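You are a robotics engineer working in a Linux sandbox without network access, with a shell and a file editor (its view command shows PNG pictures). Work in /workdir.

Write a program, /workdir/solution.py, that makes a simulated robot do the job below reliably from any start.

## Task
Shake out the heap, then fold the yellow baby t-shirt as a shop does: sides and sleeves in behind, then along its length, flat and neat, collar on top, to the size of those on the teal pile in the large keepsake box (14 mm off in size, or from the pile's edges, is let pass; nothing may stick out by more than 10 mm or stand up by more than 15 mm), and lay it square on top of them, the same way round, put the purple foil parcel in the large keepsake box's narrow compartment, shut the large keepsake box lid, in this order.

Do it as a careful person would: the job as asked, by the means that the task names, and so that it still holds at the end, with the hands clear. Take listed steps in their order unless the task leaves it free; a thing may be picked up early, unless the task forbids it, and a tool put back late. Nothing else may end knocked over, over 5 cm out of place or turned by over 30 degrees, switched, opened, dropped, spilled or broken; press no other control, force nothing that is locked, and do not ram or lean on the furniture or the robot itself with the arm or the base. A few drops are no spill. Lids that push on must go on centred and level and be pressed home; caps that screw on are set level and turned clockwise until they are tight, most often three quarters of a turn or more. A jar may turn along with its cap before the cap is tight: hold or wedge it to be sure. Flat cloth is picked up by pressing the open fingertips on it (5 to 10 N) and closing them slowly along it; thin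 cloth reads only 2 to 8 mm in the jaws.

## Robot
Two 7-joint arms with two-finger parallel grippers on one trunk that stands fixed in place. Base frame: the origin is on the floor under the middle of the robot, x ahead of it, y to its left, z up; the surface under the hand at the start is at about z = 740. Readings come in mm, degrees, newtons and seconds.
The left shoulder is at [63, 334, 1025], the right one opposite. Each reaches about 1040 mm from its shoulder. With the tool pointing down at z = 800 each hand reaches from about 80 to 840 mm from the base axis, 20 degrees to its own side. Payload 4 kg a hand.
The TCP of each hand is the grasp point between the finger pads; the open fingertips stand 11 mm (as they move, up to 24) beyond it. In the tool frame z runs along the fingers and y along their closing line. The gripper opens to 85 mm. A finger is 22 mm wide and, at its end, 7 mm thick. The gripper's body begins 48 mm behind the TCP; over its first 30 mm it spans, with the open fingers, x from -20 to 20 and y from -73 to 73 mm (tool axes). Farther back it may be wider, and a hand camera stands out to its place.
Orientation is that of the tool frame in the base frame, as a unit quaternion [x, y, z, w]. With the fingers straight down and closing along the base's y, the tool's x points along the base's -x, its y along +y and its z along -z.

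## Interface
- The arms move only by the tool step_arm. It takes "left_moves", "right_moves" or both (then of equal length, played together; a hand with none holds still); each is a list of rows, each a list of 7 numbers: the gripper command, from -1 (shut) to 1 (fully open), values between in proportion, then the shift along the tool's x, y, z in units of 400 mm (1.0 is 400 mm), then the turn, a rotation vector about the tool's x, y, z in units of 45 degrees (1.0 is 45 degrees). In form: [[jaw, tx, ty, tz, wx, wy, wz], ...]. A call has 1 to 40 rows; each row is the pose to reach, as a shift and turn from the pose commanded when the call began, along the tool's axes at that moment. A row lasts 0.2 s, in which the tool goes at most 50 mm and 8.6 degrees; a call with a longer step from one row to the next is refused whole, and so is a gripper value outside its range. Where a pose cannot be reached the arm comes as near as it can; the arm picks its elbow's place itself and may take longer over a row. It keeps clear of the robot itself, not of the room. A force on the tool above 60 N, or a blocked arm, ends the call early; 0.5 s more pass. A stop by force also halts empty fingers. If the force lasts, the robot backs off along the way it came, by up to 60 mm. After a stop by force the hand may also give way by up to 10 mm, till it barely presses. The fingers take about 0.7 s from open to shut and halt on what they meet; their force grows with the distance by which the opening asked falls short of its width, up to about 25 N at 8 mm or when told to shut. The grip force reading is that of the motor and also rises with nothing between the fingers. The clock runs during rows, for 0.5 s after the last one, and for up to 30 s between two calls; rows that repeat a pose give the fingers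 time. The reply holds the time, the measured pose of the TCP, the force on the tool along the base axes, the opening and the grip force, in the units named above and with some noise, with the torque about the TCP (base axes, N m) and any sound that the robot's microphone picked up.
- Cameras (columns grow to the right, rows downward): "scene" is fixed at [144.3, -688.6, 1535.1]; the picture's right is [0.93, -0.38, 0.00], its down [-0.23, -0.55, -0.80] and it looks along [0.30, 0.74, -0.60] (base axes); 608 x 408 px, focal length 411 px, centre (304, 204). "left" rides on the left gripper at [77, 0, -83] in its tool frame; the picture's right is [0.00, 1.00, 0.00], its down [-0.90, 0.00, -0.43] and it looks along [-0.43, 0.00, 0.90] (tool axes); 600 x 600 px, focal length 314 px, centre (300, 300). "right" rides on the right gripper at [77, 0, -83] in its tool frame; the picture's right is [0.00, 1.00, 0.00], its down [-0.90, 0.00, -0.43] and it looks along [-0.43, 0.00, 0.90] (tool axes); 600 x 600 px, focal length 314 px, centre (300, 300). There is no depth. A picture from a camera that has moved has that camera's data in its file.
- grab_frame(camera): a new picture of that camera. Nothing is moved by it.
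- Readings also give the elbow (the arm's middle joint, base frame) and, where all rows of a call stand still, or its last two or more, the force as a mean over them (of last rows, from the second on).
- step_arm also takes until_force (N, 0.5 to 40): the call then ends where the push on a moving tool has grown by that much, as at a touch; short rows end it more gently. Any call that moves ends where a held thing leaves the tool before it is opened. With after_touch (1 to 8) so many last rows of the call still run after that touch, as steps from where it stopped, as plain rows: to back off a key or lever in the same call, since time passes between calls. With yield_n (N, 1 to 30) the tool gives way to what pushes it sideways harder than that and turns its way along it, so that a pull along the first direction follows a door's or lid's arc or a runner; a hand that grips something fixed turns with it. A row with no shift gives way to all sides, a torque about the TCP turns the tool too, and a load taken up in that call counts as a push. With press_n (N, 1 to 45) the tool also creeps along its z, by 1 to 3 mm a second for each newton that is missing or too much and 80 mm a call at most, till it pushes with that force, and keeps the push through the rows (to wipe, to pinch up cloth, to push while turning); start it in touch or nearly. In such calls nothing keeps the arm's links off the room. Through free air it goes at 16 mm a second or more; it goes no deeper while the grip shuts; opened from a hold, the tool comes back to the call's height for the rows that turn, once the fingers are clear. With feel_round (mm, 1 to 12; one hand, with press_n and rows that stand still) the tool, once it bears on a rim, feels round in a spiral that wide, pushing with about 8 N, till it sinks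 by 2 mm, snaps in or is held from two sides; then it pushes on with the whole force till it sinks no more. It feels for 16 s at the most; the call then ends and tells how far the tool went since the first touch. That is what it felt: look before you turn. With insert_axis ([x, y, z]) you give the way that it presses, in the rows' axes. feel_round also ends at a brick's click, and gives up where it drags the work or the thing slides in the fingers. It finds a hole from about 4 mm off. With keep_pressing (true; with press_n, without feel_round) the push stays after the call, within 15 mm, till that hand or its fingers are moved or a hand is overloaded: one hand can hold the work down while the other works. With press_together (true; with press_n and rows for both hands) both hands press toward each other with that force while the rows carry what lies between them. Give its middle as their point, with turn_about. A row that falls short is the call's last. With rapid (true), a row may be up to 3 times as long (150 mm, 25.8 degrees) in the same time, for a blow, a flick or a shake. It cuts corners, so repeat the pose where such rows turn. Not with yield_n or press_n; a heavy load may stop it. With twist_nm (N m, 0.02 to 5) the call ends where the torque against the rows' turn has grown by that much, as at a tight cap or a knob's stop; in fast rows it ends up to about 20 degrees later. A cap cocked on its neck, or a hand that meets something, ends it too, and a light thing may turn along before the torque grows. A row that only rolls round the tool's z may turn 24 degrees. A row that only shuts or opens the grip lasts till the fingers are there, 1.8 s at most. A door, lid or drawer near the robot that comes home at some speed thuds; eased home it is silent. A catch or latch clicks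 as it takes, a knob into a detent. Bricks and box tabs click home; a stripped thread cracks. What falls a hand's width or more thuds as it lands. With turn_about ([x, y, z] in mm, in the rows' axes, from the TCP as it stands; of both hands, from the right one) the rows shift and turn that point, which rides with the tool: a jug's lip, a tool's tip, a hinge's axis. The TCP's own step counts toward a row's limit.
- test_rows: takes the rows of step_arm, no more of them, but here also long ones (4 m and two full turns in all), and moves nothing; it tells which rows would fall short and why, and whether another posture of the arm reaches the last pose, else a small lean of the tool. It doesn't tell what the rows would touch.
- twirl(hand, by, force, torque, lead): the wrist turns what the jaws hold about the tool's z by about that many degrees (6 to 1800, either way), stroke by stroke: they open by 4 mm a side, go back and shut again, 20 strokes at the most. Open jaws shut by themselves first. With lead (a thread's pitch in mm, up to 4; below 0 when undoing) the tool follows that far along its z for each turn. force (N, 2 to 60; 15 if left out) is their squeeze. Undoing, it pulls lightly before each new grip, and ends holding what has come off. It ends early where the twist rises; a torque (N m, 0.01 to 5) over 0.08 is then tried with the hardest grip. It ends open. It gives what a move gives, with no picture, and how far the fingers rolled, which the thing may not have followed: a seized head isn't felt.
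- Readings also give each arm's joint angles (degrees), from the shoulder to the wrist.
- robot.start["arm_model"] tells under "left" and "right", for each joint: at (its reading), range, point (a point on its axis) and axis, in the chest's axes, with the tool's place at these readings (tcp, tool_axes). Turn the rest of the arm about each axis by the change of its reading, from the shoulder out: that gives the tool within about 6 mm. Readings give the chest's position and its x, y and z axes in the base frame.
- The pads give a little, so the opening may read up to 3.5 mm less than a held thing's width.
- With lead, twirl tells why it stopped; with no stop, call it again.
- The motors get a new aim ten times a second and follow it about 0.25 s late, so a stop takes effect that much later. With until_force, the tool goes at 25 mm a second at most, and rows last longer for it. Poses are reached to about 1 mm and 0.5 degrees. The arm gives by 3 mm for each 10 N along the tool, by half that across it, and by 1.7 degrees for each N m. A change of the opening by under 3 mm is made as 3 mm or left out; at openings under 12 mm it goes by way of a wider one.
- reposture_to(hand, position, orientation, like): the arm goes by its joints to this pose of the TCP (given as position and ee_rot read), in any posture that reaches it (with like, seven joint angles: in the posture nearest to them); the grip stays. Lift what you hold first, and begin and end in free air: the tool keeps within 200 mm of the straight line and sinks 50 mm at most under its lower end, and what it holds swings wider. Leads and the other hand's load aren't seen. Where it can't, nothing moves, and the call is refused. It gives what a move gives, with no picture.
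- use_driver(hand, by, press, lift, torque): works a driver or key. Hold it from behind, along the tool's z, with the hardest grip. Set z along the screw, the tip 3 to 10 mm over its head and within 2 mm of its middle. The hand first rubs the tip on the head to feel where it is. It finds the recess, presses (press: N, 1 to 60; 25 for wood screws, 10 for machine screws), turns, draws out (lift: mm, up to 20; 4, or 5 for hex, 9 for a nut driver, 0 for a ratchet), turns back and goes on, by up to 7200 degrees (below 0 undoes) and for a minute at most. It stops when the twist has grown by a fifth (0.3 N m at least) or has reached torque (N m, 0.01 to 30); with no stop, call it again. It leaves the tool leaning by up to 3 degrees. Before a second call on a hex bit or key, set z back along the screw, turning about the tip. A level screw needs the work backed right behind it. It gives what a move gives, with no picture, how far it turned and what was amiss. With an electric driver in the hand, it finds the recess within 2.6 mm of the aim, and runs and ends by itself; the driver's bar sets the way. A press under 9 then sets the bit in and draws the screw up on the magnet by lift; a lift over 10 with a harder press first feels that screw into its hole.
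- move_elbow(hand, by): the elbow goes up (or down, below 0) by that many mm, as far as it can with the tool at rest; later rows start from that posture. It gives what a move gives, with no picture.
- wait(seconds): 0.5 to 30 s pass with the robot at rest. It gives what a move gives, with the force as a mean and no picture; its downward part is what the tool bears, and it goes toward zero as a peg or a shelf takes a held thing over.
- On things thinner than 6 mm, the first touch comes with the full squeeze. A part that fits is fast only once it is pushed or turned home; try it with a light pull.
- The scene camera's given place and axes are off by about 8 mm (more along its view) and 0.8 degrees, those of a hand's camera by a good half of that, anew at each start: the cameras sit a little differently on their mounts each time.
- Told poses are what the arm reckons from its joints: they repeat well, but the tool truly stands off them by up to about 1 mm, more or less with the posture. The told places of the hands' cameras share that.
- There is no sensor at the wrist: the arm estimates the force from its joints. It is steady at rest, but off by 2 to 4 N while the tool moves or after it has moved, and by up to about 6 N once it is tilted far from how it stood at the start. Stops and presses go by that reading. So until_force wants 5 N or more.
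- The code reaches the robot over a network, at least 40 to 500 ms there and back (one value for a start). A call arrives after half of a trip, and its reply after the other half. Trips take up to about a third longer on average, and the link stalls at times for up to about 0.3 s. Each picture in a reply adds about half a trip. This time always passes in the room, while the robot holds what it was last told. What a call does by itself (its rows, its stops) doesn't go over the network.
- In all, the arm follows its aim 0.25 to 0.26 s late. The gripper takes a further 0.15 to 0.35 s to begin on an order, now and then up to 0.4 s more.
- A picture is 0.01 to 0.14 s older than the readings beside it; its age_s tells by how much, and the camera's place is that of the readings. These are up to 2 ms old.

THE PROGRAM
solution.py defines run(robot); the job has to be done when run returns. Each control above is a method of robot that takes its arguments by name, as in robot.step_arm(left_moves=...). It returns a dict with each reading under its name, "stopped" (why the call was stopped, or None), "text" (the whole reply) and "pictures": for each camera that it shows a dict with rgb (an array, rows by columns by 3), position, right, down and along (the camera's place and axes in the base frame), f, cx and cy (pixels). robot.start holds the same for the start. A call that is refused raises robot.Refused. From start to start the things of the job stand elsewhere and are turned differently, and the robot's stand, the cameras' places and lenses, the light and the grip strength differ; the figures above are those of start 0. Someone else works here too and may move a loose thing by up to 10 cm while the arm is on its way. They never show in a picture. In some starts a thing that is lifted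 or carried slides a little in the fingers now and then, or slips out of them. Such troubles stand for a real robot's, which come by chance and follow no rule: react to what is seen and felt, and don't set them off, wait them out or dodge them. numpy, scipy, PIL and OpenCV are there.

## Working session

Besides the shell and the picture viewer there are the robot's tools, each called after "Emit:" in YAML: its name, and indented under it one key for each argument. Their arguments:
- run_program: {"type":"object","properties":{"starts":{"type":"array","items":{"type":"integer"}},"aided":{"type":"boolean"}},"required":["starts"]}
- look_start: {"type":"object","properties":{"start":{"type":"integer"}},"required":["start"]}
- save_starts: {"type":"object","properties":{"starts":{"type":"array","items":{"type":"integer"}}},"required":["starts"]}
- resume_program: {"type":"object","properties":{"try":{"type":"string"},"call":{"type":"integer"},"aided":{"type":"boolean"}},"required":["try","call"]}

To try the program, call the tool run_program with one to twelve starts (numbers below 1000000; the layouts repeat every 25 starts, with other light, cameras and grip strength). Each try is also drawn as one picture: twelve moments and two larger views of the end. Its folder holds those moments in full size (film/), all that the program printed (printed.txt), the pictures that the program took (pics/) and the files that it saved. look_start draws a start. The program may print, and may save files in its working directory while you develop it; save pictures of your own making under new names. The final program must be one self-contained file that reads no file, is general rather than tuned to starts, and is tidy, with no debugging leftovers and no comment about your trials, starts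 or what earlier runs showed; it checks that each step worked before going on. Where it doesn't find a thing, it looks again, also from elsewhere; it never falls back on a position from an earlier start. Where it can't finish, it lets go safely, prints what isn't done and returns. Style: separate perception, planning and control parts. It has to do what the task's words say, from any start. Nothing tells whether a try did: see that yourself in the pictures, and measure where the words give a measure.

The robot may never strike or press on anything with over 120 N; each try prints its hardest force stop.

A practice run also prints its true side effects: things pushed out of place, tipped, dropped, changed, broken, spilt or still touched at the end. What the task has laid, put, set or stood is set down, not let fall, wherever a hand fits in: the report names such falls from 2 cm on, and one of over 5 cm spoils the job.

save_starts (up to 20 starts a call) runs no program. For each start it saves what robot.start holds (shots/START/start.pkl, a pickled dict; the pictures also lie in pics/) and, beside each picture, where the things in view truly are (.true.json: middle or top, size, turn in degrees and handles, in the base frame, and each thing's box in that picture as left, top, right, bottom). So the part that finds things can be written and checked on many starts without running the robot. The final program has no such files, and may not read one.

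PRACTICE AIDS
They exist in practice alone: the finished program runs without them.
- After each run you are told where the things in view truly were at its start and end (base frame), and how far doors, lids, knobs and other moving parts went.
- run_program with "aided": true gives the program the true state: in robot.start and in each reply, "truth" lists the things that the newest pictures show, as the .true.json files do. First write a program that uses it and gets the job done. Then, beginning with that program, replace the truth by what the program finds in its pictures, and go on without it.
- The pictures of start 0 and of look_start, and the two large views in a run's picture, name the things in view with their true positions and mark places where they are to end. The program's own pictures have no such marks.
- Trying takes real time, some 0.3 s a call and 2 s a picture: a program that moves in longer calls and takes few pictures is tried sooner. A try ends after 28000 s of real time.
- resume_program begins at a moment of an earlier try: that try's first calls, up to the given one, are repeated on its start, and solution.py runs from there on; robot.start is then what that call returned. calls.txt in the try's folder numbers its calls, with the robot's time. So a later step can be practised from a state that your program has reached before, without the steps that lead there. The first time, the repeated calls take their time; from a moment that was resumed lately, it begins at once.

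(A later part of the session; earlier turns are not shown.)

```bash
cd /workdir; sed -n 261,576p src/p4_job.py; cat dev/vlib.py; cat dev/v.py; cat dev/mk.sh
```

```text
    def lay_by_hem(self, hem, width):
        self.lay_by_edge(hem.at(9., np.array([1., -1.]) * (width / 2 - 16.)),
                         [(-5., 380.), (0., 315.), (275., 52.), (337., 20.), (352., 7.)])

    def lay_by_shoulders(self, footprint, frame, half):
        along = np.arange(-30., 120.)
        corners = [frame.at(along[footprint.covers(frame.at(along, v)).argmax()] + 12., v) for v in (half, -half)]
        self.lay_by_edge(corners, [(0., 375.), (8., 300.), (130., 215.), (300., 70.), (370., 22.), (385., 8.)])

    def spread_shirt(self):
        """Shake the shirt out till it lies flat on its face with the collar toward the robot."""
        leniency, picks = 1., cycle((max, max, min, max, min))
        for _ in range(SPREADING_MOVES):
            footprint = self.shirt_outline()
            hem, width = find_hem(footprint) or (None, None)
            try:
                if hem is None:
                    self.lay_by_cuffs(footprint, heap_cuffs(footprint)[0], next(picks))
                elif abs(wrap(hem.yaw - self.lane.yaw)) < 90.:
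                    self.lay_by_hem(hem, width)
                elif footprint.print_area > 60:
                    self.lay_by_cuffs(footprint, hem.at(*extreme(footprint, hem, .3, -1.)), max)
                elif (flat := FlatShirt(footprint, hem, width)).flaw < leniency:
                    return flat
                else:
                    leniency += .15
                    self.lay_by_shoulders(footprint, flat.frame, 85.)
            except Setback:
                self.put_down_cloth()
        raise Setback('the shirt could not be spread flat')

    # ---- folding -----------------------------------------------------------------------

    def turn_over(self, frame, u, v, crease, drop, wipe):
        """One hand pinches an edge at (u, v) and turns it over to the other side of a lengthwise crease."""
        points = frame.at(u, [v, 2 * np.sign(v) * crease - v])
        hand, run = self.planner.either_hand(points, [frame.yaw, frame.yaw + 180.], 32., play=45., stiffness=14.)
        self.take_cloth({hand: run}, 32.)
        self.carry_cloth({hand: flip_arc(*run, drop, 35.)}, (0., 0., 0., 0., 18., 18.), 25.)
        self.hands.release([hand], 20., wipe * unit(points[1] - points[0]) + 8. * UP)

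    def fold_side(self, frame, side, footprint):
        """Fold in one side, first at the hem and then by the sleeve; returns the outline that is left."""
        for _ in range(5):
            corner, sleeve = extreme(footprint, frame, 1., side), extreme(footprint, frame, 0., side, (30., 200.))
            if side * corner[1] > 100.:
                self.turn_over(frame, corner[0] - 17., corner[1] - side * 4., STRIP_HALF + 4., 11., 22.)
            elif side * sleeve[1] > 112.:
                self.turn_over(frame, sleeve[0] + 12., sleeve[1] - side * 8., STRIP_HALF + 7., 13., 25.)
            else:
                return footprint
            footprint = self.shirt_outline()
        raise Setback('a side of the shirt would not stay folded')

    def stroke_in(self, strip, side, u, edge):
        """Rake a bulging edge inward with the open fingertips."""
        drag = np.clip(12. + 2. * (edge - STRIP_HALF), 20., 50.)
        points = strip.at(u, side * (edge + np.array([4., -12., -12. - drag])), [36., 8., 6.])
        hand, run = self.planner.either_hand(points, [strip.yaw + 90., strip.yaw - 90.], 36., play=20., lean_most=30.)
        self.send(hand, shifted(run[0], 25. * UP), 36., later=run)
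        self.hands.follow({hand: [*run, shifted(run[-1], 50. * UP)]}, 12.)

    def pat(self, frame, spots, depth, opening, favourite):
        """Press the cloth down with the open fingertips, to that height over the frame."""
        hand, run = self.planner.either_hand([frame.at(*spot, depth) for spot in spots], [frame.yaw], opening,
                                             favourite, lean_most=30., stiffness=60.)
        self.send(hand, shifted(run[0], 60. * UP), opening, later=run)
        self.hands.follow({hand: [shifted(at, above * UP) for at in run for above in (45., 11., 0., 0., 45.)]}, 25.)

    def neaten_strip(self, frame, footprint):
        """Bring the folded sides to an even width and pat them flat; returns the strip's frame and outline."""
        stations = np.arange(70., 311., 10.)
        for _ in range(3):
            frame = strip_frame(footprint, frame)
            edges = {side: reach_across(footprint, frame, side, stations) for side in (1, -1)}
            bulging = [side for side, edge in edges.items() if edge.max() > STRIP_HALF + 4.]
            if not bulging:
                break
            for side in bulging:
                widest = edges[side].max()
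                self.stroke_in(frame, side, np.median(stations[edges[side] > widest - 2.]), widest)
            footprint = self.shirt_outline()
        self.pat(frame, [(70., 30.), (70., -30.), (105., 0.), (135., 25.), (135., -25.), (235., -35.), (235., 35.)], 3., 44., 'left')
        footprint = self.shirt_outline()
        return strip_frame(footprint, frame), footprint

    def gather_shoulders(self, strip, goals):
        """With the hem in the hands, take up the shoulders from under it, and lift a little."""
        missing = HANDS
        for press in (3., 4., 5.):
            self.hands.gather({hand: goals[hand] for hand in missing}, -strip.axes[0], SHOULDER_BITE - 10., press)
            self.carry_cloth({hand: [shifted(goal, strip.axes.T @ by) for by in ((15., 0., 45.), (62., 0., 95.))]
                              for hand, goal in goals.items()}, (0., 0., 0., 8., 12., 12.), 32.)
            pictures = [self.hands.look(hand) for hand in HANDS]
            places = {hand: strip.local(goal[:3]) for hand, goal in goals.items()}
            lags = {hand: u - nearest_cloth(pictures, strip, v) for hand, (u, v, _) in places.items()}
            missing = [hand for hand in HANDS if lags[hand] > -22.]
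            if not missing:
                return
            onward = np.clip(SHOULDER_BITE - 4. - max(lags.values()), 0., 50.) * strip.axes[0]
            goals = {hand: shifted(goal, onward) for hand, goal in goals.items()}
            self.carry_cloth({hand: [shifted(goal, 25. * UP)] for hand, goal in goals.items()}, (0., 0., 0., 8., 12., 12.), 32.)
        raise Setback('the shoulders were not caught')

    def fold_onto_pile(self, strip, footprint):
        """Bring the hem to the shoulders, lift both and draw the shirt onto the pile, so that its front comes up."""
        end = reach_along(footprint, strip, 0.)
        half = np.clip(min(reach_across(footprint, strip, side, end - 20.) for side in (1, -1)) - 14., 44., 52.)
        hem_u = {hand: reach_along(footprint, strip, side * half) - 7. for hand, side in SIDE.items()}
        self.furnish(hollow=True)
        runs, cost = plan_last_fold(self.planner, strip, self.pile, hem_u, half)
        if cost > Planner.HOPELESS:
            raise Setback('the hem lies out of reach')
        self.take_cloth(runs, 34.)
        self.carry_cloth({hand: flip_arc(run[0], run[2], 28., 0.) for hand, run in runs.items()}, (0., 0., 0., 8., 12., 12.), 32.)
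        self.gather_shoulders(strip, {hand: run[2] for hand, run in runs.items()})
        self.carry_cloth({hand: run[3:8] for hand, run in runs.items()}, (0., 0., 0., 8., 12., 12.), 32.)
        if any(pile_moved(self.hands.look(hand), self.pile) for hand in HANDS):
            raise Setback('the box has been moved')
        self.carry_cloth({hand: run[8:] for hand, run in runs.items()}, (0., 0., 0., 8., 12., 12.), 32.)
        self.hands.release(HANDS, 24., 46. * heading(self.pile.yaw), 90.)
        self.furnish()

    def neaten_stack(self):
        """Pat down what stands up on the pile; returns how the shirt lies in the end."""
        stack = self.measure_stack()
        for _ in range(2):
            spots = stack.bumps(SHIRT_THICKNESS + 10., ((-56., -48.), (66., 48.)))
            if stack.flaws()['standing up'] < .85 or not spots or stack.flaws()['shape'] > 2.:
                break
            self.furnish(hollow=True)
            self.pat(self.pile, spots, 6., 36., 'right')
            self.furnish()
            stack = self.measure_stack()
        return stack

    def stack_shirt(self):
        """Fold the shirt onto the pile, anew if need be; returns what is still amiss."""
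        for rounds_left in reversed(range(FOLDING_ROUNDS)):
            try:
                flat = self.spread_shirt()
                footprint = flat.footprint
                for side in (-1, 1):
                    footprint = self.fold_side(flat.frame, side, footprint)
                strip, footprint = self.neaten_strip(flat.frame, footprint)
                self.measure_box()
                self.fold_onto_pile(strip, footprint)
                flaws = [name for name, share in self.neaten_stack().flaws().items() if share > 1.]
                if not flaws or not rounds_left:
                    return flaws
            except Setback:
                self.put_down_cloth()
            with suppress(Setback):
                self.take_shirt_back()
        raise Setback('the shirt could not be folded')

    # ---- parcel and lid ----------------------------------------------------------------

    def slot(self):
        return Frame(self.box.at(0., SLOT_OFFSET + 1.5, SLOT_FLOOR), self.box.yaw)

    def measure_parcel(self):
        """Look at the parcel closely, wherever it lies by now."""
        self.furnish(parcel=False)
        for distance in (300., 480., 300.):
            hand = self.nearer_hand(self.parcel.origin + (0., 100., 0.))
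            seen = self.parcel_in([self.inspect(hand, self.parcel.origin, distance)])
            if seen:
                return seen
            if distance > 400.:
                self.parcel = self.search(self.parcel_in, 'parcel')
        raise Setback('the parcel was not found')

    def take_parcel(self, hand, pick):
        self.send(hand, shifted(pick, HOVER * UP), 70.)
        seen = self.parcel_in([self.hands.look(hand)])
        if not seen or length(seen.origin - self.parcel.origin) > 6. or abs(wrap(seen.yaw - self.parcel.yaw, 180.)) > 6.:
            self.parcel = seen or self.parcel
            raise Setback('the parcel has been moved')
        if self.hands.follow({hand: [pick]}, 5., until_force=8.):
            raise Setback('a finger came down on something')
        for opening in PARCEL_JAWS:
            self.hands.set_jaws([hand], opening)
            if self.hands.holds_parcel(hand):
                break
        self.hands.follow({hand: [shifted(pick, 70. * UP)]}, 20.)
        if not self.hands.holds_parcel(hand):
            raise Setback('the parcel was missed')

    def set_down_parcel(self, hand, place, in_box):
        """Lower the held parcel till it stands, and let go; not where something is in the way."""
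        over = self.table + BOX_HEIGHT + 60. - self.hands.pose[hand][2]
        if in_box and over > 0:
            self.hands.follow({hand: [shifted(self.hands.pose[hand], over * UP)]}, 30.)
        self.send(hand, shifted(place, 80. * UP))
        if not self.hands.holds_parcel(hand):
            raise Setback('the parcel slipped from the hand')
        if in_box and pile_moved(self.hands.look(hand), self.pile, covered=True):
            return False
        self.hands.follow({hand: [shifted(place, 62. * UP)]}, 20.)
        height = self.hands.touch_down(hand, 72.)
        landed = not in_box or height is not None and height - place[2] < 16.
        if landed:
            self.hands.set_jaws([hand], PARCEL_SIZE[1] + 6.)
        self.hands.follow({hand: [shifted(place, 80. * UP)]}, 15.)
        return landed

    def move_parcel(self):
        """Bring the parcel to its compartment, or to a place from which that is easier; returns whether it is in."""
        self.parcel = self.measure_parcel()
        self.furnish(parcel=False, hollow=inside_box(self.box, self.parcel.origin))
        relay = Frame(self.lane.at(190., -60.), self.lane.yaw)
        plans = [(*plan_transfer(self.planner, hand, self.parcel, target), hand, target is not relay)
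                 for hand in HANDS for target in (self.slot(), relay)]
        (pick, place), _, hand, direct = min(plans, key=lambda plan: plan[1] + 5. * (not plan[3]))
        self.take_parcel(hand, pick)
        if direct and self.set_down_parcel(hand, place, True):
            self.parcel = self.slot()
            return parcel_in_slot(self.inspect('right', self.parcel.at(0., 0., PARCEL_SIZE[2]), 300., roll=self.box.yaw), self.parcel)
        self.set_down_parcel(hand, np.r_[relay.at(0., 0., PARCEL_SIZE[2] - PARCEL_BITE), place[3:]] if direct else place, False)
        self.parcel = relay
        if direct:
            self.measure_box(covered=True)
        return False

    def stow_parcel(self):
        for _ in range(8):
            try:
                if self.move_parcel():
                    return
            except Setback:
                self.let_go(70.)
        raise Setback('the parcel could not be put in')

    def shut_lid(self):
        for _ in range(3):
            with suppress(Setback):
                self.measure_box(covered=True)
            try:
                self.planner.room = Room(self.table)
                hand, way = plan_lid(self.planner, self.box)
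                self.furnish()
                self.send(hand, way[0], 60., self.box.origin, way[1:])
                self.hands.follow({hand: way[1:2]}, 20.)
                self.hands.set_jaws([hand], LID_JAWS)
                self.hands.follow({hand: way[2:-2]}, 22.)
                self.hands.follow({hand: way[-2:]}, 10.)
            except Setback:
                self.let_go(60.)
            if lid_is_shut(self.box_view(), self.box):
                return
        raise Setback('the lid could not be shut')

    # ---- setbacks ----------------------------------------------------------------------

    def let_go(self, opening):
        """Open the jaws, and draw back the hands that are low."""
        self.hands.wait(.5)
        with suppress(Setback):
            self.hands.follow({hand: [here, here, withdrawn(here, 60. * (here[2] < self.table + 160.))]
                               for hand, here in self.hands.pose.items()}, 30., opening)

    def put_down_cloth(self):
        """Lay what the hands still hold on the lane, and let go."""
        self.furnish()
        self.hands.wait(.5)
        aloft = [hand for hand in HANDS if self.hands.opening[hand] == 0 and self.hands.holds_cloth(hand)
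                 and self.hands.pose[hand][2] > self.table + 45.]
        with suppress(Setback):
            if aloft:
                hand, other, here = aloft[0], OTHER[aloft[0]], self.hands.pose[aloft[0]]
                way = [self.planner.arms[hand].unwound(pose(self.lane.at(u, 0., height), self.lane.yaw - SIDE[hand] * 45., 20., 0.))
                       for u, height in ((140., 440.), (60., 310.), (290., 60.), (320., 15.))]
                self.hands.set_jaws([other], 40.)
                self.hands.travel({hand: np.r_[here[:2], max(here[2], way[0][2]), here[3:]],
                                   other: self.planner.parking(other, self.lane.origin, way)})
                self.hands.travel({hand: way[0]})
                self.hands.shake([hand], heading(self.lane.yaw))
                self.hands.carry({hand: way[1:]})
                self.shirt = self.lane.at(230., 0.)
        self.let_go(40.)

    def take_shirt_back(self):
        """Lift the shirt out of the box, if it lies there, and lay it on the lane."""
        surface = self.measure_stack().surface
        self.furnish(hollow=True)
        points = self.pile.at(*surface.T)
        points = points[inside_box(self.box, points, -30.) & (self.planner.room.distance(points * [1, 1, 0] + self.pile.origin * UP) > 36.)]
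        if not len(points):
            return
        spot = points[length((points - self.pile.at(-55., 0.))[:, :2]).argmin()]
        hand, (above,) = self.planner.either_hand([spot + 20. * UP], [self.pile.yaw], 40., 'right', lean_most=30., stiffness=60.)
        self.send(hand, shifted(above, HOVER * UP), 40.)
        self.hands.follow({hand: [above]})
        height = self.hands.touch_down(hand, above[2] - self.pile.origin[2] + 2., 7.)
        try:
            self.hands.pinch({hand: np.r_[above[:2], (height or self.pile.origin[2]) + 2., above[3:]]}, 40., 2.)
            self.carry_cloth({hand: [shifted(above, self.pile.axes.T @ by) for by in ((0., 0., 80.), (-30., 0., 300.))]})
        finally:
            self.put_down_cloth()


def run(robot):
    job = Job(robot)
    steps = [('looking over the table', job.survey), ('folding the shirt onto the pile', job.stack_shirt),
             ('putting the parcel in', job.stow_parcel), ('shutting the lid', job.shut_lid)]
    for done, (name, step) in enumerate(steps):
        try:
            flaws = step()
        except Setback as setback:
            job.let_go(60.)
            print(f"Stopped, as {setback}. Not done: {'; '.join(name for name, _ in steps[done:])}.")
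            return
        if flaws:
            print(f"Not done well enough: {name} ({', '.join(flaws)}).")
def look1(job, label):
    job.inspect('right', job.pile.at(0., 0., 20.), 310., -UP, job.pile.yaw); tell(job, label)
def stack(job, label):
    try: job.measure_stack()
    except Setback: pass
    tell(job, label)
def unpinch(job, steps):
    """steps: (opening, advance of near finger, rise)"""
    H = job.hands; fwd = heading(job.pile.yaw); tracks = {}
    for h in HANDS:
        here = H.base[h]; c = tool_axes(here)[:, 1]; c = c * np.sign(c @ fwd); z = tool_axes(here)[:, 2]
        tracks[h] = [(shifted(here, c * w / 2 + a * fwd + r * UP + z * (TIP - finger_reach(w))), w) for w, a, r in steps]
    H.play(tracks)
def begin(job):
    H = job.hands; H.opening = dict.fromkeys(HANDS, 0.); job.furnish(hollow=True); P = job.pile
    runs, cost = plan_last_fold(job.planner, Frame(np.array([414.9, 167.4, 739.8]), 3.3), P, dict(left=341.3, right=331.3), 52.)
    for h in HANDS: H.pose[h] = runs[h][7]
    job.carry_cloth({h: run[8:] for h, run in runs.items()}, (0., 0., 0., 8., 12., 12.), 32.); H.base = dict(H.pose)
    return H, P
FOLDING_ROUNDS = 2
SPREADING_MOVES = 8
def variant(job): return ['survey', 'stack_shirt', 'stow_parcel', 'shut_lid']
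#!/bin/bash
cd /workdir/dev && cat tail.py logs.py $1 > /tmp/tail_all.py && python3 build.py /tmp/tail_all.py && python3 -m py_compile /workdir/solution.py && echo built
```

```bash
cd /workdir/dev; cat tail.py logs.py; cat ed.py build.py; cat vr.py; cat ev.py; ls /workdir /workdir/tries 2>/dev/null | tail -50
```

```text
# ---------------------------------------------------------------- dev only
import os, re, sys, time, pickle, traceback
np.set_printoptions(precision=1, suppress=True, linewidth=250)
START = int(re.search(r'start(\d+)', os.getcwd()).group(1))
REC = []; ALL_TRUTH = []
def log(*a):
    with open('log.txt', 'a') as f: f.write(' '.join(str(x) for x in a) + '\n')
def where():
    f = sys._getframe(); names = []
    while f:
        if isinstance(f.f_locals.get('self'), Job) and f.f_code.co_name[0] != '<': names.append(f.f_code.co_name)
        f = f.f_back
    return names
class Proxy:
    def __init__(s, r): s.r = r; s.start = r.start; s.Refused = r.Refused; s.n = 0; s.t0 = time.time(); s.job = None; s.t = 0
    def __getattr__(s, name):
        def call(**k):
            s.n += 1; w = where()
            try: r = getattr(s.r, name)(**k)
            except s.Refused as e:
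                log(s.n, 'REFUSED', name, w, e); s.n -= 1; raise
            head = '%d [%.0f|%.0f] %s' % (s.n, r.get('t', s.t), time.time() - s.t0, '<'.join(w[:3])); J = s.job
            if name == 'grab_frame':
                T = {t['name']: t for t in r.get('truth', [])}; c = k['camera']; ALL_TRUTH[:] = r.get('truth', [])
                import copy
                REC.append(dict(n=s.n, cam=c, where=w, truth=T, mount=J.hands.mount[c].copy(),
                                state={a: (lambda v: (v.origin, v.yaw) if isinstance(v, Frame) else v)(getattr(J, a)) for a in ('table', 'bounds', 'box', 'pile', 'parcel', 'shirt', 'lane')},
                                pose=dict(J.hands.pose)))
                pickle.dump(REC, open('rec.pkl', 'wb')); log(head, 'PIC', c)
            else:
                s.t = r['t']; out = []
                for h in HANDS:
                    if h + '_moves' in k or k.get('hand') == h or name == 'wait':
                        R = Rotation.from_quat(r[h + '_ee_rot']).as_matrix(); x = pose_of(np.array(r[h + '_position']) + TIP * R[:, 2], R)
                        e = np.array(r[h + '_elbow']) - J.planner.arms[h].links(x, R)[0]
                        out.append('%s%s F%s w%.1f el%.0f q%s g%.1f' % (h[0], x, np.array(r[h + '_ft_force']), r[h + '_gripper_width'], length(e), np.array(r[h + '_joint angles']).round().astype(int), r[h + '_grip_force']))
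                notes = [l for l in r['text'].split('\n') if re.search('reach|sound|short|left the|heard|clear of', l)]
                log(head, name[:4], len(k.get('left_moves', k.get('right_moves', []))), *out, 'STOP ' + str(r['stopped']) if r['stopped'] else '', *['!! ' + l for l in notes])
            return r
        return call
def run(robot):
    P = Proxy(robot); job = P.job = Job(P)
    for step in variant(job):
        try: getattr(job, step)()
        except Exception as e:
            log('FAILED', step, traceback.format_exc()); print('FAILED', step, repr(e)[:100])
            if step == 'survey': return
            try:
                job.hands.set_jaws(HANDS, 60.); job.hands.follow({h: [shifted(job.hands.pose[h], 60 * UP)] for h in HANDS}); job.furnish()
            except Exception: pass

_old_put = Job.put_down_cloth
def _put(self):
    log('SETBACK', repr(sys.exc_info()[1])[:160], [x.name for x in traceback.extract_tb(sys.exc_info()[2])] if sys.exc_info()[2] else ''); return _old_put(self)
Job.put_down_cloth = _put

def _wrap(owner, name, after):
    old = getattr(owner, name) if isinstance(owner, type) else globals()[name]
    def new(*a, **k):
        try: r = old(*a, **k)
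        except Setback as e:
            log('   #', name, 'raised', e); raise
        try: log('   #', name, after(r, *a, **k))
        except Exception as e: log('   # logfail', name, repr(e))
        return r
    if isinstance(owner, type): setattr(owner, name, new)
    else: globals()[name] = new
def _r(x): return np.round(np.asarray(x, float), 1).tolist()
_wrap(Stack, '__init__', lambda r, s, *a: ('bounds', _r(s.bounds), 'top', _r(s.top), 'level', _r(s.level), {k: _r(v) for k, v in s.errors.items()}))
def _flat(r, s, fp, hem, width):
    return 'flaw %.2f width %.0f depth %.0f sleeves' % (s.flaw, width, hem.local(fp.rim)[:, 0].max()), [_r(extreme(fp, s.frame, 0., side, (30., 200.))) for side in (1, -1)], 'area', fp.area
_wrap(FlatShirt, '__init__', _flat)
_wrap(None, 'find_hem', lambda r, fp: (r and (_r(r[0].origin), _r(r[0].yaw), _r(r[1])), 'area', fp.area, 'print', fp.print_area))
_wrap(None, 'nearest_cloth', lambda r, p, strip, v: (_r(r), _r(v)))
_wrap(None, 'hanging_tips', lambda r, p, grip: [_r(t - grip) for t in r])
_wrap(None, 'plan_last_fold', lambda r, p, strip, pile, hem_u, half: ('cost', _r(r[1]), {h: _r(hem_u[h]) for h in HANDS}, 'half', _r(half), 'strip', _r(strip.origin), _r(strip.yaw), {h: _r(r[0][h][[0, 2, -1], 3:]) for h in HANDS}))
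_wrap(None, 'pile_moved', lambda r, *a, **k: r)
_wrap(None, 'parcel_in_slot', lambda r, *a: r)
_wrap(None, 'lid_is_shut', lambda r, *a: r)
_wrap(Job, 'turn_over', lambda r, s, frame, *a: _r(a))
_wrap(Job, 'stroke_in', lambda r, s, frame, *a: _r(a))
_wrap(Job, 'neaten_strip', lambda r, s, *a: ([_r(reach_across(r[1], r[0], side, np.arange(30., 341., 30.))) for side in (1, -1)]))
for _n in ('lay_by_cuffs', 'lay_by_hem', 'lay_by_shoulders', 'fold_onto_pile', 'take_shirt_back', 'move_parcel', 'fold_side', 'measure_box'):
    _wrap(Job, _n, lambda r, *a, **k: 'done')
_wrap(Job, 'stack_shirt', lambda r, *a: (print('stack', r), r)[1])
def tell(job, label):
    T = REC[-1]['truth']; t = T.get('yellow baby t-shirt'); L = lambda a: job.pile.local(np.array(a)).round().astype(int).tolist()
    if t: log('   # T', label, 'corners', L(t['corners']), 'own', L(t['own_corners']), 'neck', L(t['neck']), 'top', round(t['top_z'] - job.pile.origin[2]), 'teal', [L(x['centre'])[:2] for x in ALL_TRUTH if x['name'].startswith('folded teal')])
def snap(job, label, cams=('right',)):
    for c in cams: job.hands.look(c)
    tell(job, label)
class Ed:
    def __init__(s,k):
        import glob; s.f=glob.glob(f'/workdir/src/p{k}_*.py')[0]; s.t=open(s.f).read()
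    def rep(s,a,b):
        assert s.t.count(a)==1,(s.t.count(a),a[:70]); s.t=s.t.replace(a,b); return s
    def fn(s,name,new):
        """replace a def/class (any indent) by new text"""
        import re
        m=re.search(r'^( *)(def|class) '+name+r'\b',s.t,re.M); ind=m[1]
        e=re.search(r'\n\n+(?= {0,%d}\S)'%len(ind),s.t[m.start():]); end=m.start()+e.start() if e else len(s.t)-1
        new=new.strip('\n')
        if not new: s.t=s.t[:m.start()]+s.t[m.start()+e.end():] if e else s.t[:m.start()].rstrip()+'\n'
        else: s.t=s.t[:m.start()]+new+s.t[end:]
        return s
    def save(s): open(s.f,'w').write(s.t)
import glob,sys
parts=sorted(glob.glob('/workdir/src/p[0-9]*.py'))
src=''.join(open(p).read() for p in parts)
open('/workdir/dev/S.py','w').write(src)
if __name__=='__main__' and len(sys.argv)>1:
    extra=open(sys.argv[1]).read() if sys.argv[1]!='final' else ''
    open('/workdir/solution.py','w').write(src+extra)
def resumed(job):
    H, P = begin(job)
    unpinch(job, [(14, 0, 0), (24, 0, 0), (34, 0, 0), (44, 0, 0), (54, 0, 0), (54, 0, 0), (54, 5, 2), (54, 10, 4), (48, 16, 5), (42, 22, 5), (36, 28, 5), (30, 34, 5), (30, 38, 5), (30, 41, 5)]); snap(job, 'push', HANDS)
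    unpinch(job, [(30, 41, 14), (30, 41, 30), (30, 35, 60), (30, 25, 90)]); snap(job, 'up', HANDS)
    job.furnish(); stack(job, 'end')
import sys,glob,re
k=int(sys.argv[1]); pat=sys.argv[2] if len(sys.argv)>2 else '.'; only=sys.argv[3:]
for d in sorted(glob.glob(f'/workdir/runs/{k:03d}_start*')):
    n=d.split('start')[1]
    if only and n not in only: continue
    print('==',n); last=0
    for l in open(d+'/log.txt'):
        m=re.match(r'(\d+) ',l)
        if m: last=int(m.group(1))
        if (l.startswith('   #') or 'SETBACK' in l or 'STOP' in l and 'feel_table' not in l or 'REFUSED' in l or l.startswith('FAILED')) and re.search(pat,l):
            print(' ',last,re.sub(r'\.0\b','',re.sub(r' +',' ',l.strip().lstrip('# ')))[:260])
/workdir:
__pycache__
dev
pics
runs
shots
solution.py
src
start0
view
```

```bash
cd /workdir/dev; python3 ev.py 23 'hanging_tips|find_hem' | sed -e "s/, 'area.*//" -e 's/hanging_tips/T/' -e 's/find_hem/H/' | awk '/^==/{print ""; printf "%s ", $0; n=0; next} {n++; if(n<9) printf "%s |", $0}' | sed -e 's/\.[0-9]//g' -e 's/, /,/g'
```

```text
== 4000   29 H (None |  41 T [[-56,28,-347],[42,79,-332]] |  51 H (([449,458,740],-19,243) |  62 H (([746,357,740],177,234) |
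== 4001   29 H (None |  38 T [[-58,23,-358],[32,69,-350]] |  48 H (([439,241,739],-13,252) |  59 H (([746,186,739],184,242) |
== 4004   29 H (None |  38 T [[-58,33,-362],[52,41,-351]] |  48 H (([500,205,740],-31,257) |  58 H (([750,110,740],187,251) |  145 H (None |  154 T [] |  160 T [] |  166 T [] |
== 4005   29 H (None |  38 T [[-56,21,-369],[50,32,-362]] |  50 H (([379,271,739],-10,255) |  63 H (([672,218,739],181,253) |
== 4007   29 H (None |  38 T [[50,32,-354],[-65,42,-353]] |  48 H (([481,257,739],-11,255) |  58 H (([791,213,739],183,248) |  154 H (None |  174 H (None |  195 H (None |  213 H (None |
== 4008   29 H (None |  38 T [[33,61,-333]] |  49 H (None |  58 T [[-26,12,-349],[28,89,-327]] |  68 H (([326,-30,739],-2,245) |  78 H (([628,-29,739],186,246) |  163 H (None |  172 T [] |
== 4011   29 H (None |  39 T [[20,67,-359]] |  49 H (([433,2,740],-10,244) |  60 H (([735,-34,740],183,242) |  154 H (None |  163 T [] |  169 T [] |  175 T [] |
== 4012   29 H (None |  38 T [[-52,-13,-313]] |  48 H (None |  58 T [[-6,53,-355]] |  68 H (None |  78 T [[28,60,-369],[-50,39,-374]] |  88 H (([499,300,739],-11,256) |  98 H (([784,234,739],174,255) |
== 4014   29 H (None |  38 T [[33,63,-336]] |  49 H (None |  58 T [[-40,56,-342],[41,15,-334]] |  68 H (None |  77 T [[54,-6,-355],[-47,68,-350]] |  89 H (([299,84,740],-10,255) |  101 H (([569,37,740],180,251) |
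== 4016   30 H (None |  41 T [[-61,35,-347],[49,47,-338]] |  51 H (([284,589,740],-10,254) |  62 H (([593,544,740],185,254) |
== 4019   29 H (None |  38 T [[27,66,-350]] |  50 H (([389,380,740],-12,246) |  61 H (([687,328,740],183,249) |  160 H (None |  169 T [] |  175 T [] |  181 T [] |
== 4023   29 H (None |  38 T [[24,69,-350]] |  49 H (([415,178,739],4,248) |  61 H (([720,217,739],199,246) |  144 H (None |  153 T [] |  159 T [] |  165 T [] |
```

```bash
cd /workdir/dev; python3 ev.py 23 'turn_over|stroke_in|neaten_strip' 4000 4001 4002 4003 4005| cut -c1-200 | head -60; cat t53.py
```

```text
== 4000
  66 turn_over [329.2, -110.3, 79, 11, 22]
  74 turn_over [131.9, -185.7, 82, 13, 25]
  83 turn_over [335, 110.8, 79, 11, 22]
  91 turn_over [146.8, 201.8, 82, 13, 25]
  99 stroke_in [1, 285, 86]
  102 stroke_in [-1, 160, 82]
  113 neaten_strip [[70, 74, 75, 77, 76, 77, 76, 76, 72, 74, 77], [67, 71, 75, 77, 79, 78, 78, 76, 73, 70, 68]]
== 4001
  63 turn_over [324.5, -115.3, 79, 11, 22]
  74 turn_over [134.1, -183.7, 82, 13, 25]
  82 turn_over [335.1, 112.2, 79, 11, 22]
  90 turn_over [142.2, 193.1, 82, 13, 25]
  97 stroke_in [1, 220, 84]
  99 stroke_in [-1, 155, 88]
  110 neaten_strip [[72, 74, 78, 77, 77, 74, 75, 75, 74, 72, 69], [64, 72, 77, 76, 78, 77, 76, 74, 74, 70, 68]]
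== 4005
  67 turn_over [329, -118.2, 79, 11, 22]
  78 turn_over [143.5, -183.2, 82, 13, 25]
  89 turn_over [333.9, 118.4, 79, 11, 22]
  97 turn_over [138.5, 181.3, 82, 13, 25]
  104 stroke_in [1, 225, 91]
  107 stroke_in [-1, 150, 89]
  118 neaten_strip [[73, 75, 80, 80, 79, 77, 75, 70, 78, 79, 80], [76, 79, 78, 76, 74, 76, 79, 79, 77, 75, 74]]
from rr import *
k=int(sys.argv[1]); ims=[]
for n in starts(k):
    R=Run(n,f'{k:03d}'); rs=R.sel('neaten_strip','shirt_outline')
    if not rs: continue
    first=[r for r in rs if r['n']<rs[0]['n']+70]
    r=first[-2]; p=R.pic(r); lane=R.st(r,'lane')
    u,v=np.meshgrid(np.arange(450,-10,-1.),np.arange(150,-150,-1.),indexing='ij')
    px=p.project(lane.at(u,v,5.)).astype(np.float32); im=cv2.remap(p.rgb,px[...,0],px[...,1],cv2.INTER_LINEAR).astype(np.uint8).copy()
    cv2.putText(im,f"{n} {r['n']}",(5,20),0,.6,(255,0,0),2); ims.append(im)
while len(ims)%6: ims.append(0*ims[0])
cv2.imwrite('/workdir/view/a.png',np.vstack([np.hstack(ims[i:i+6]) for i in range(0,len(ims),6)])[...,::-1])
```

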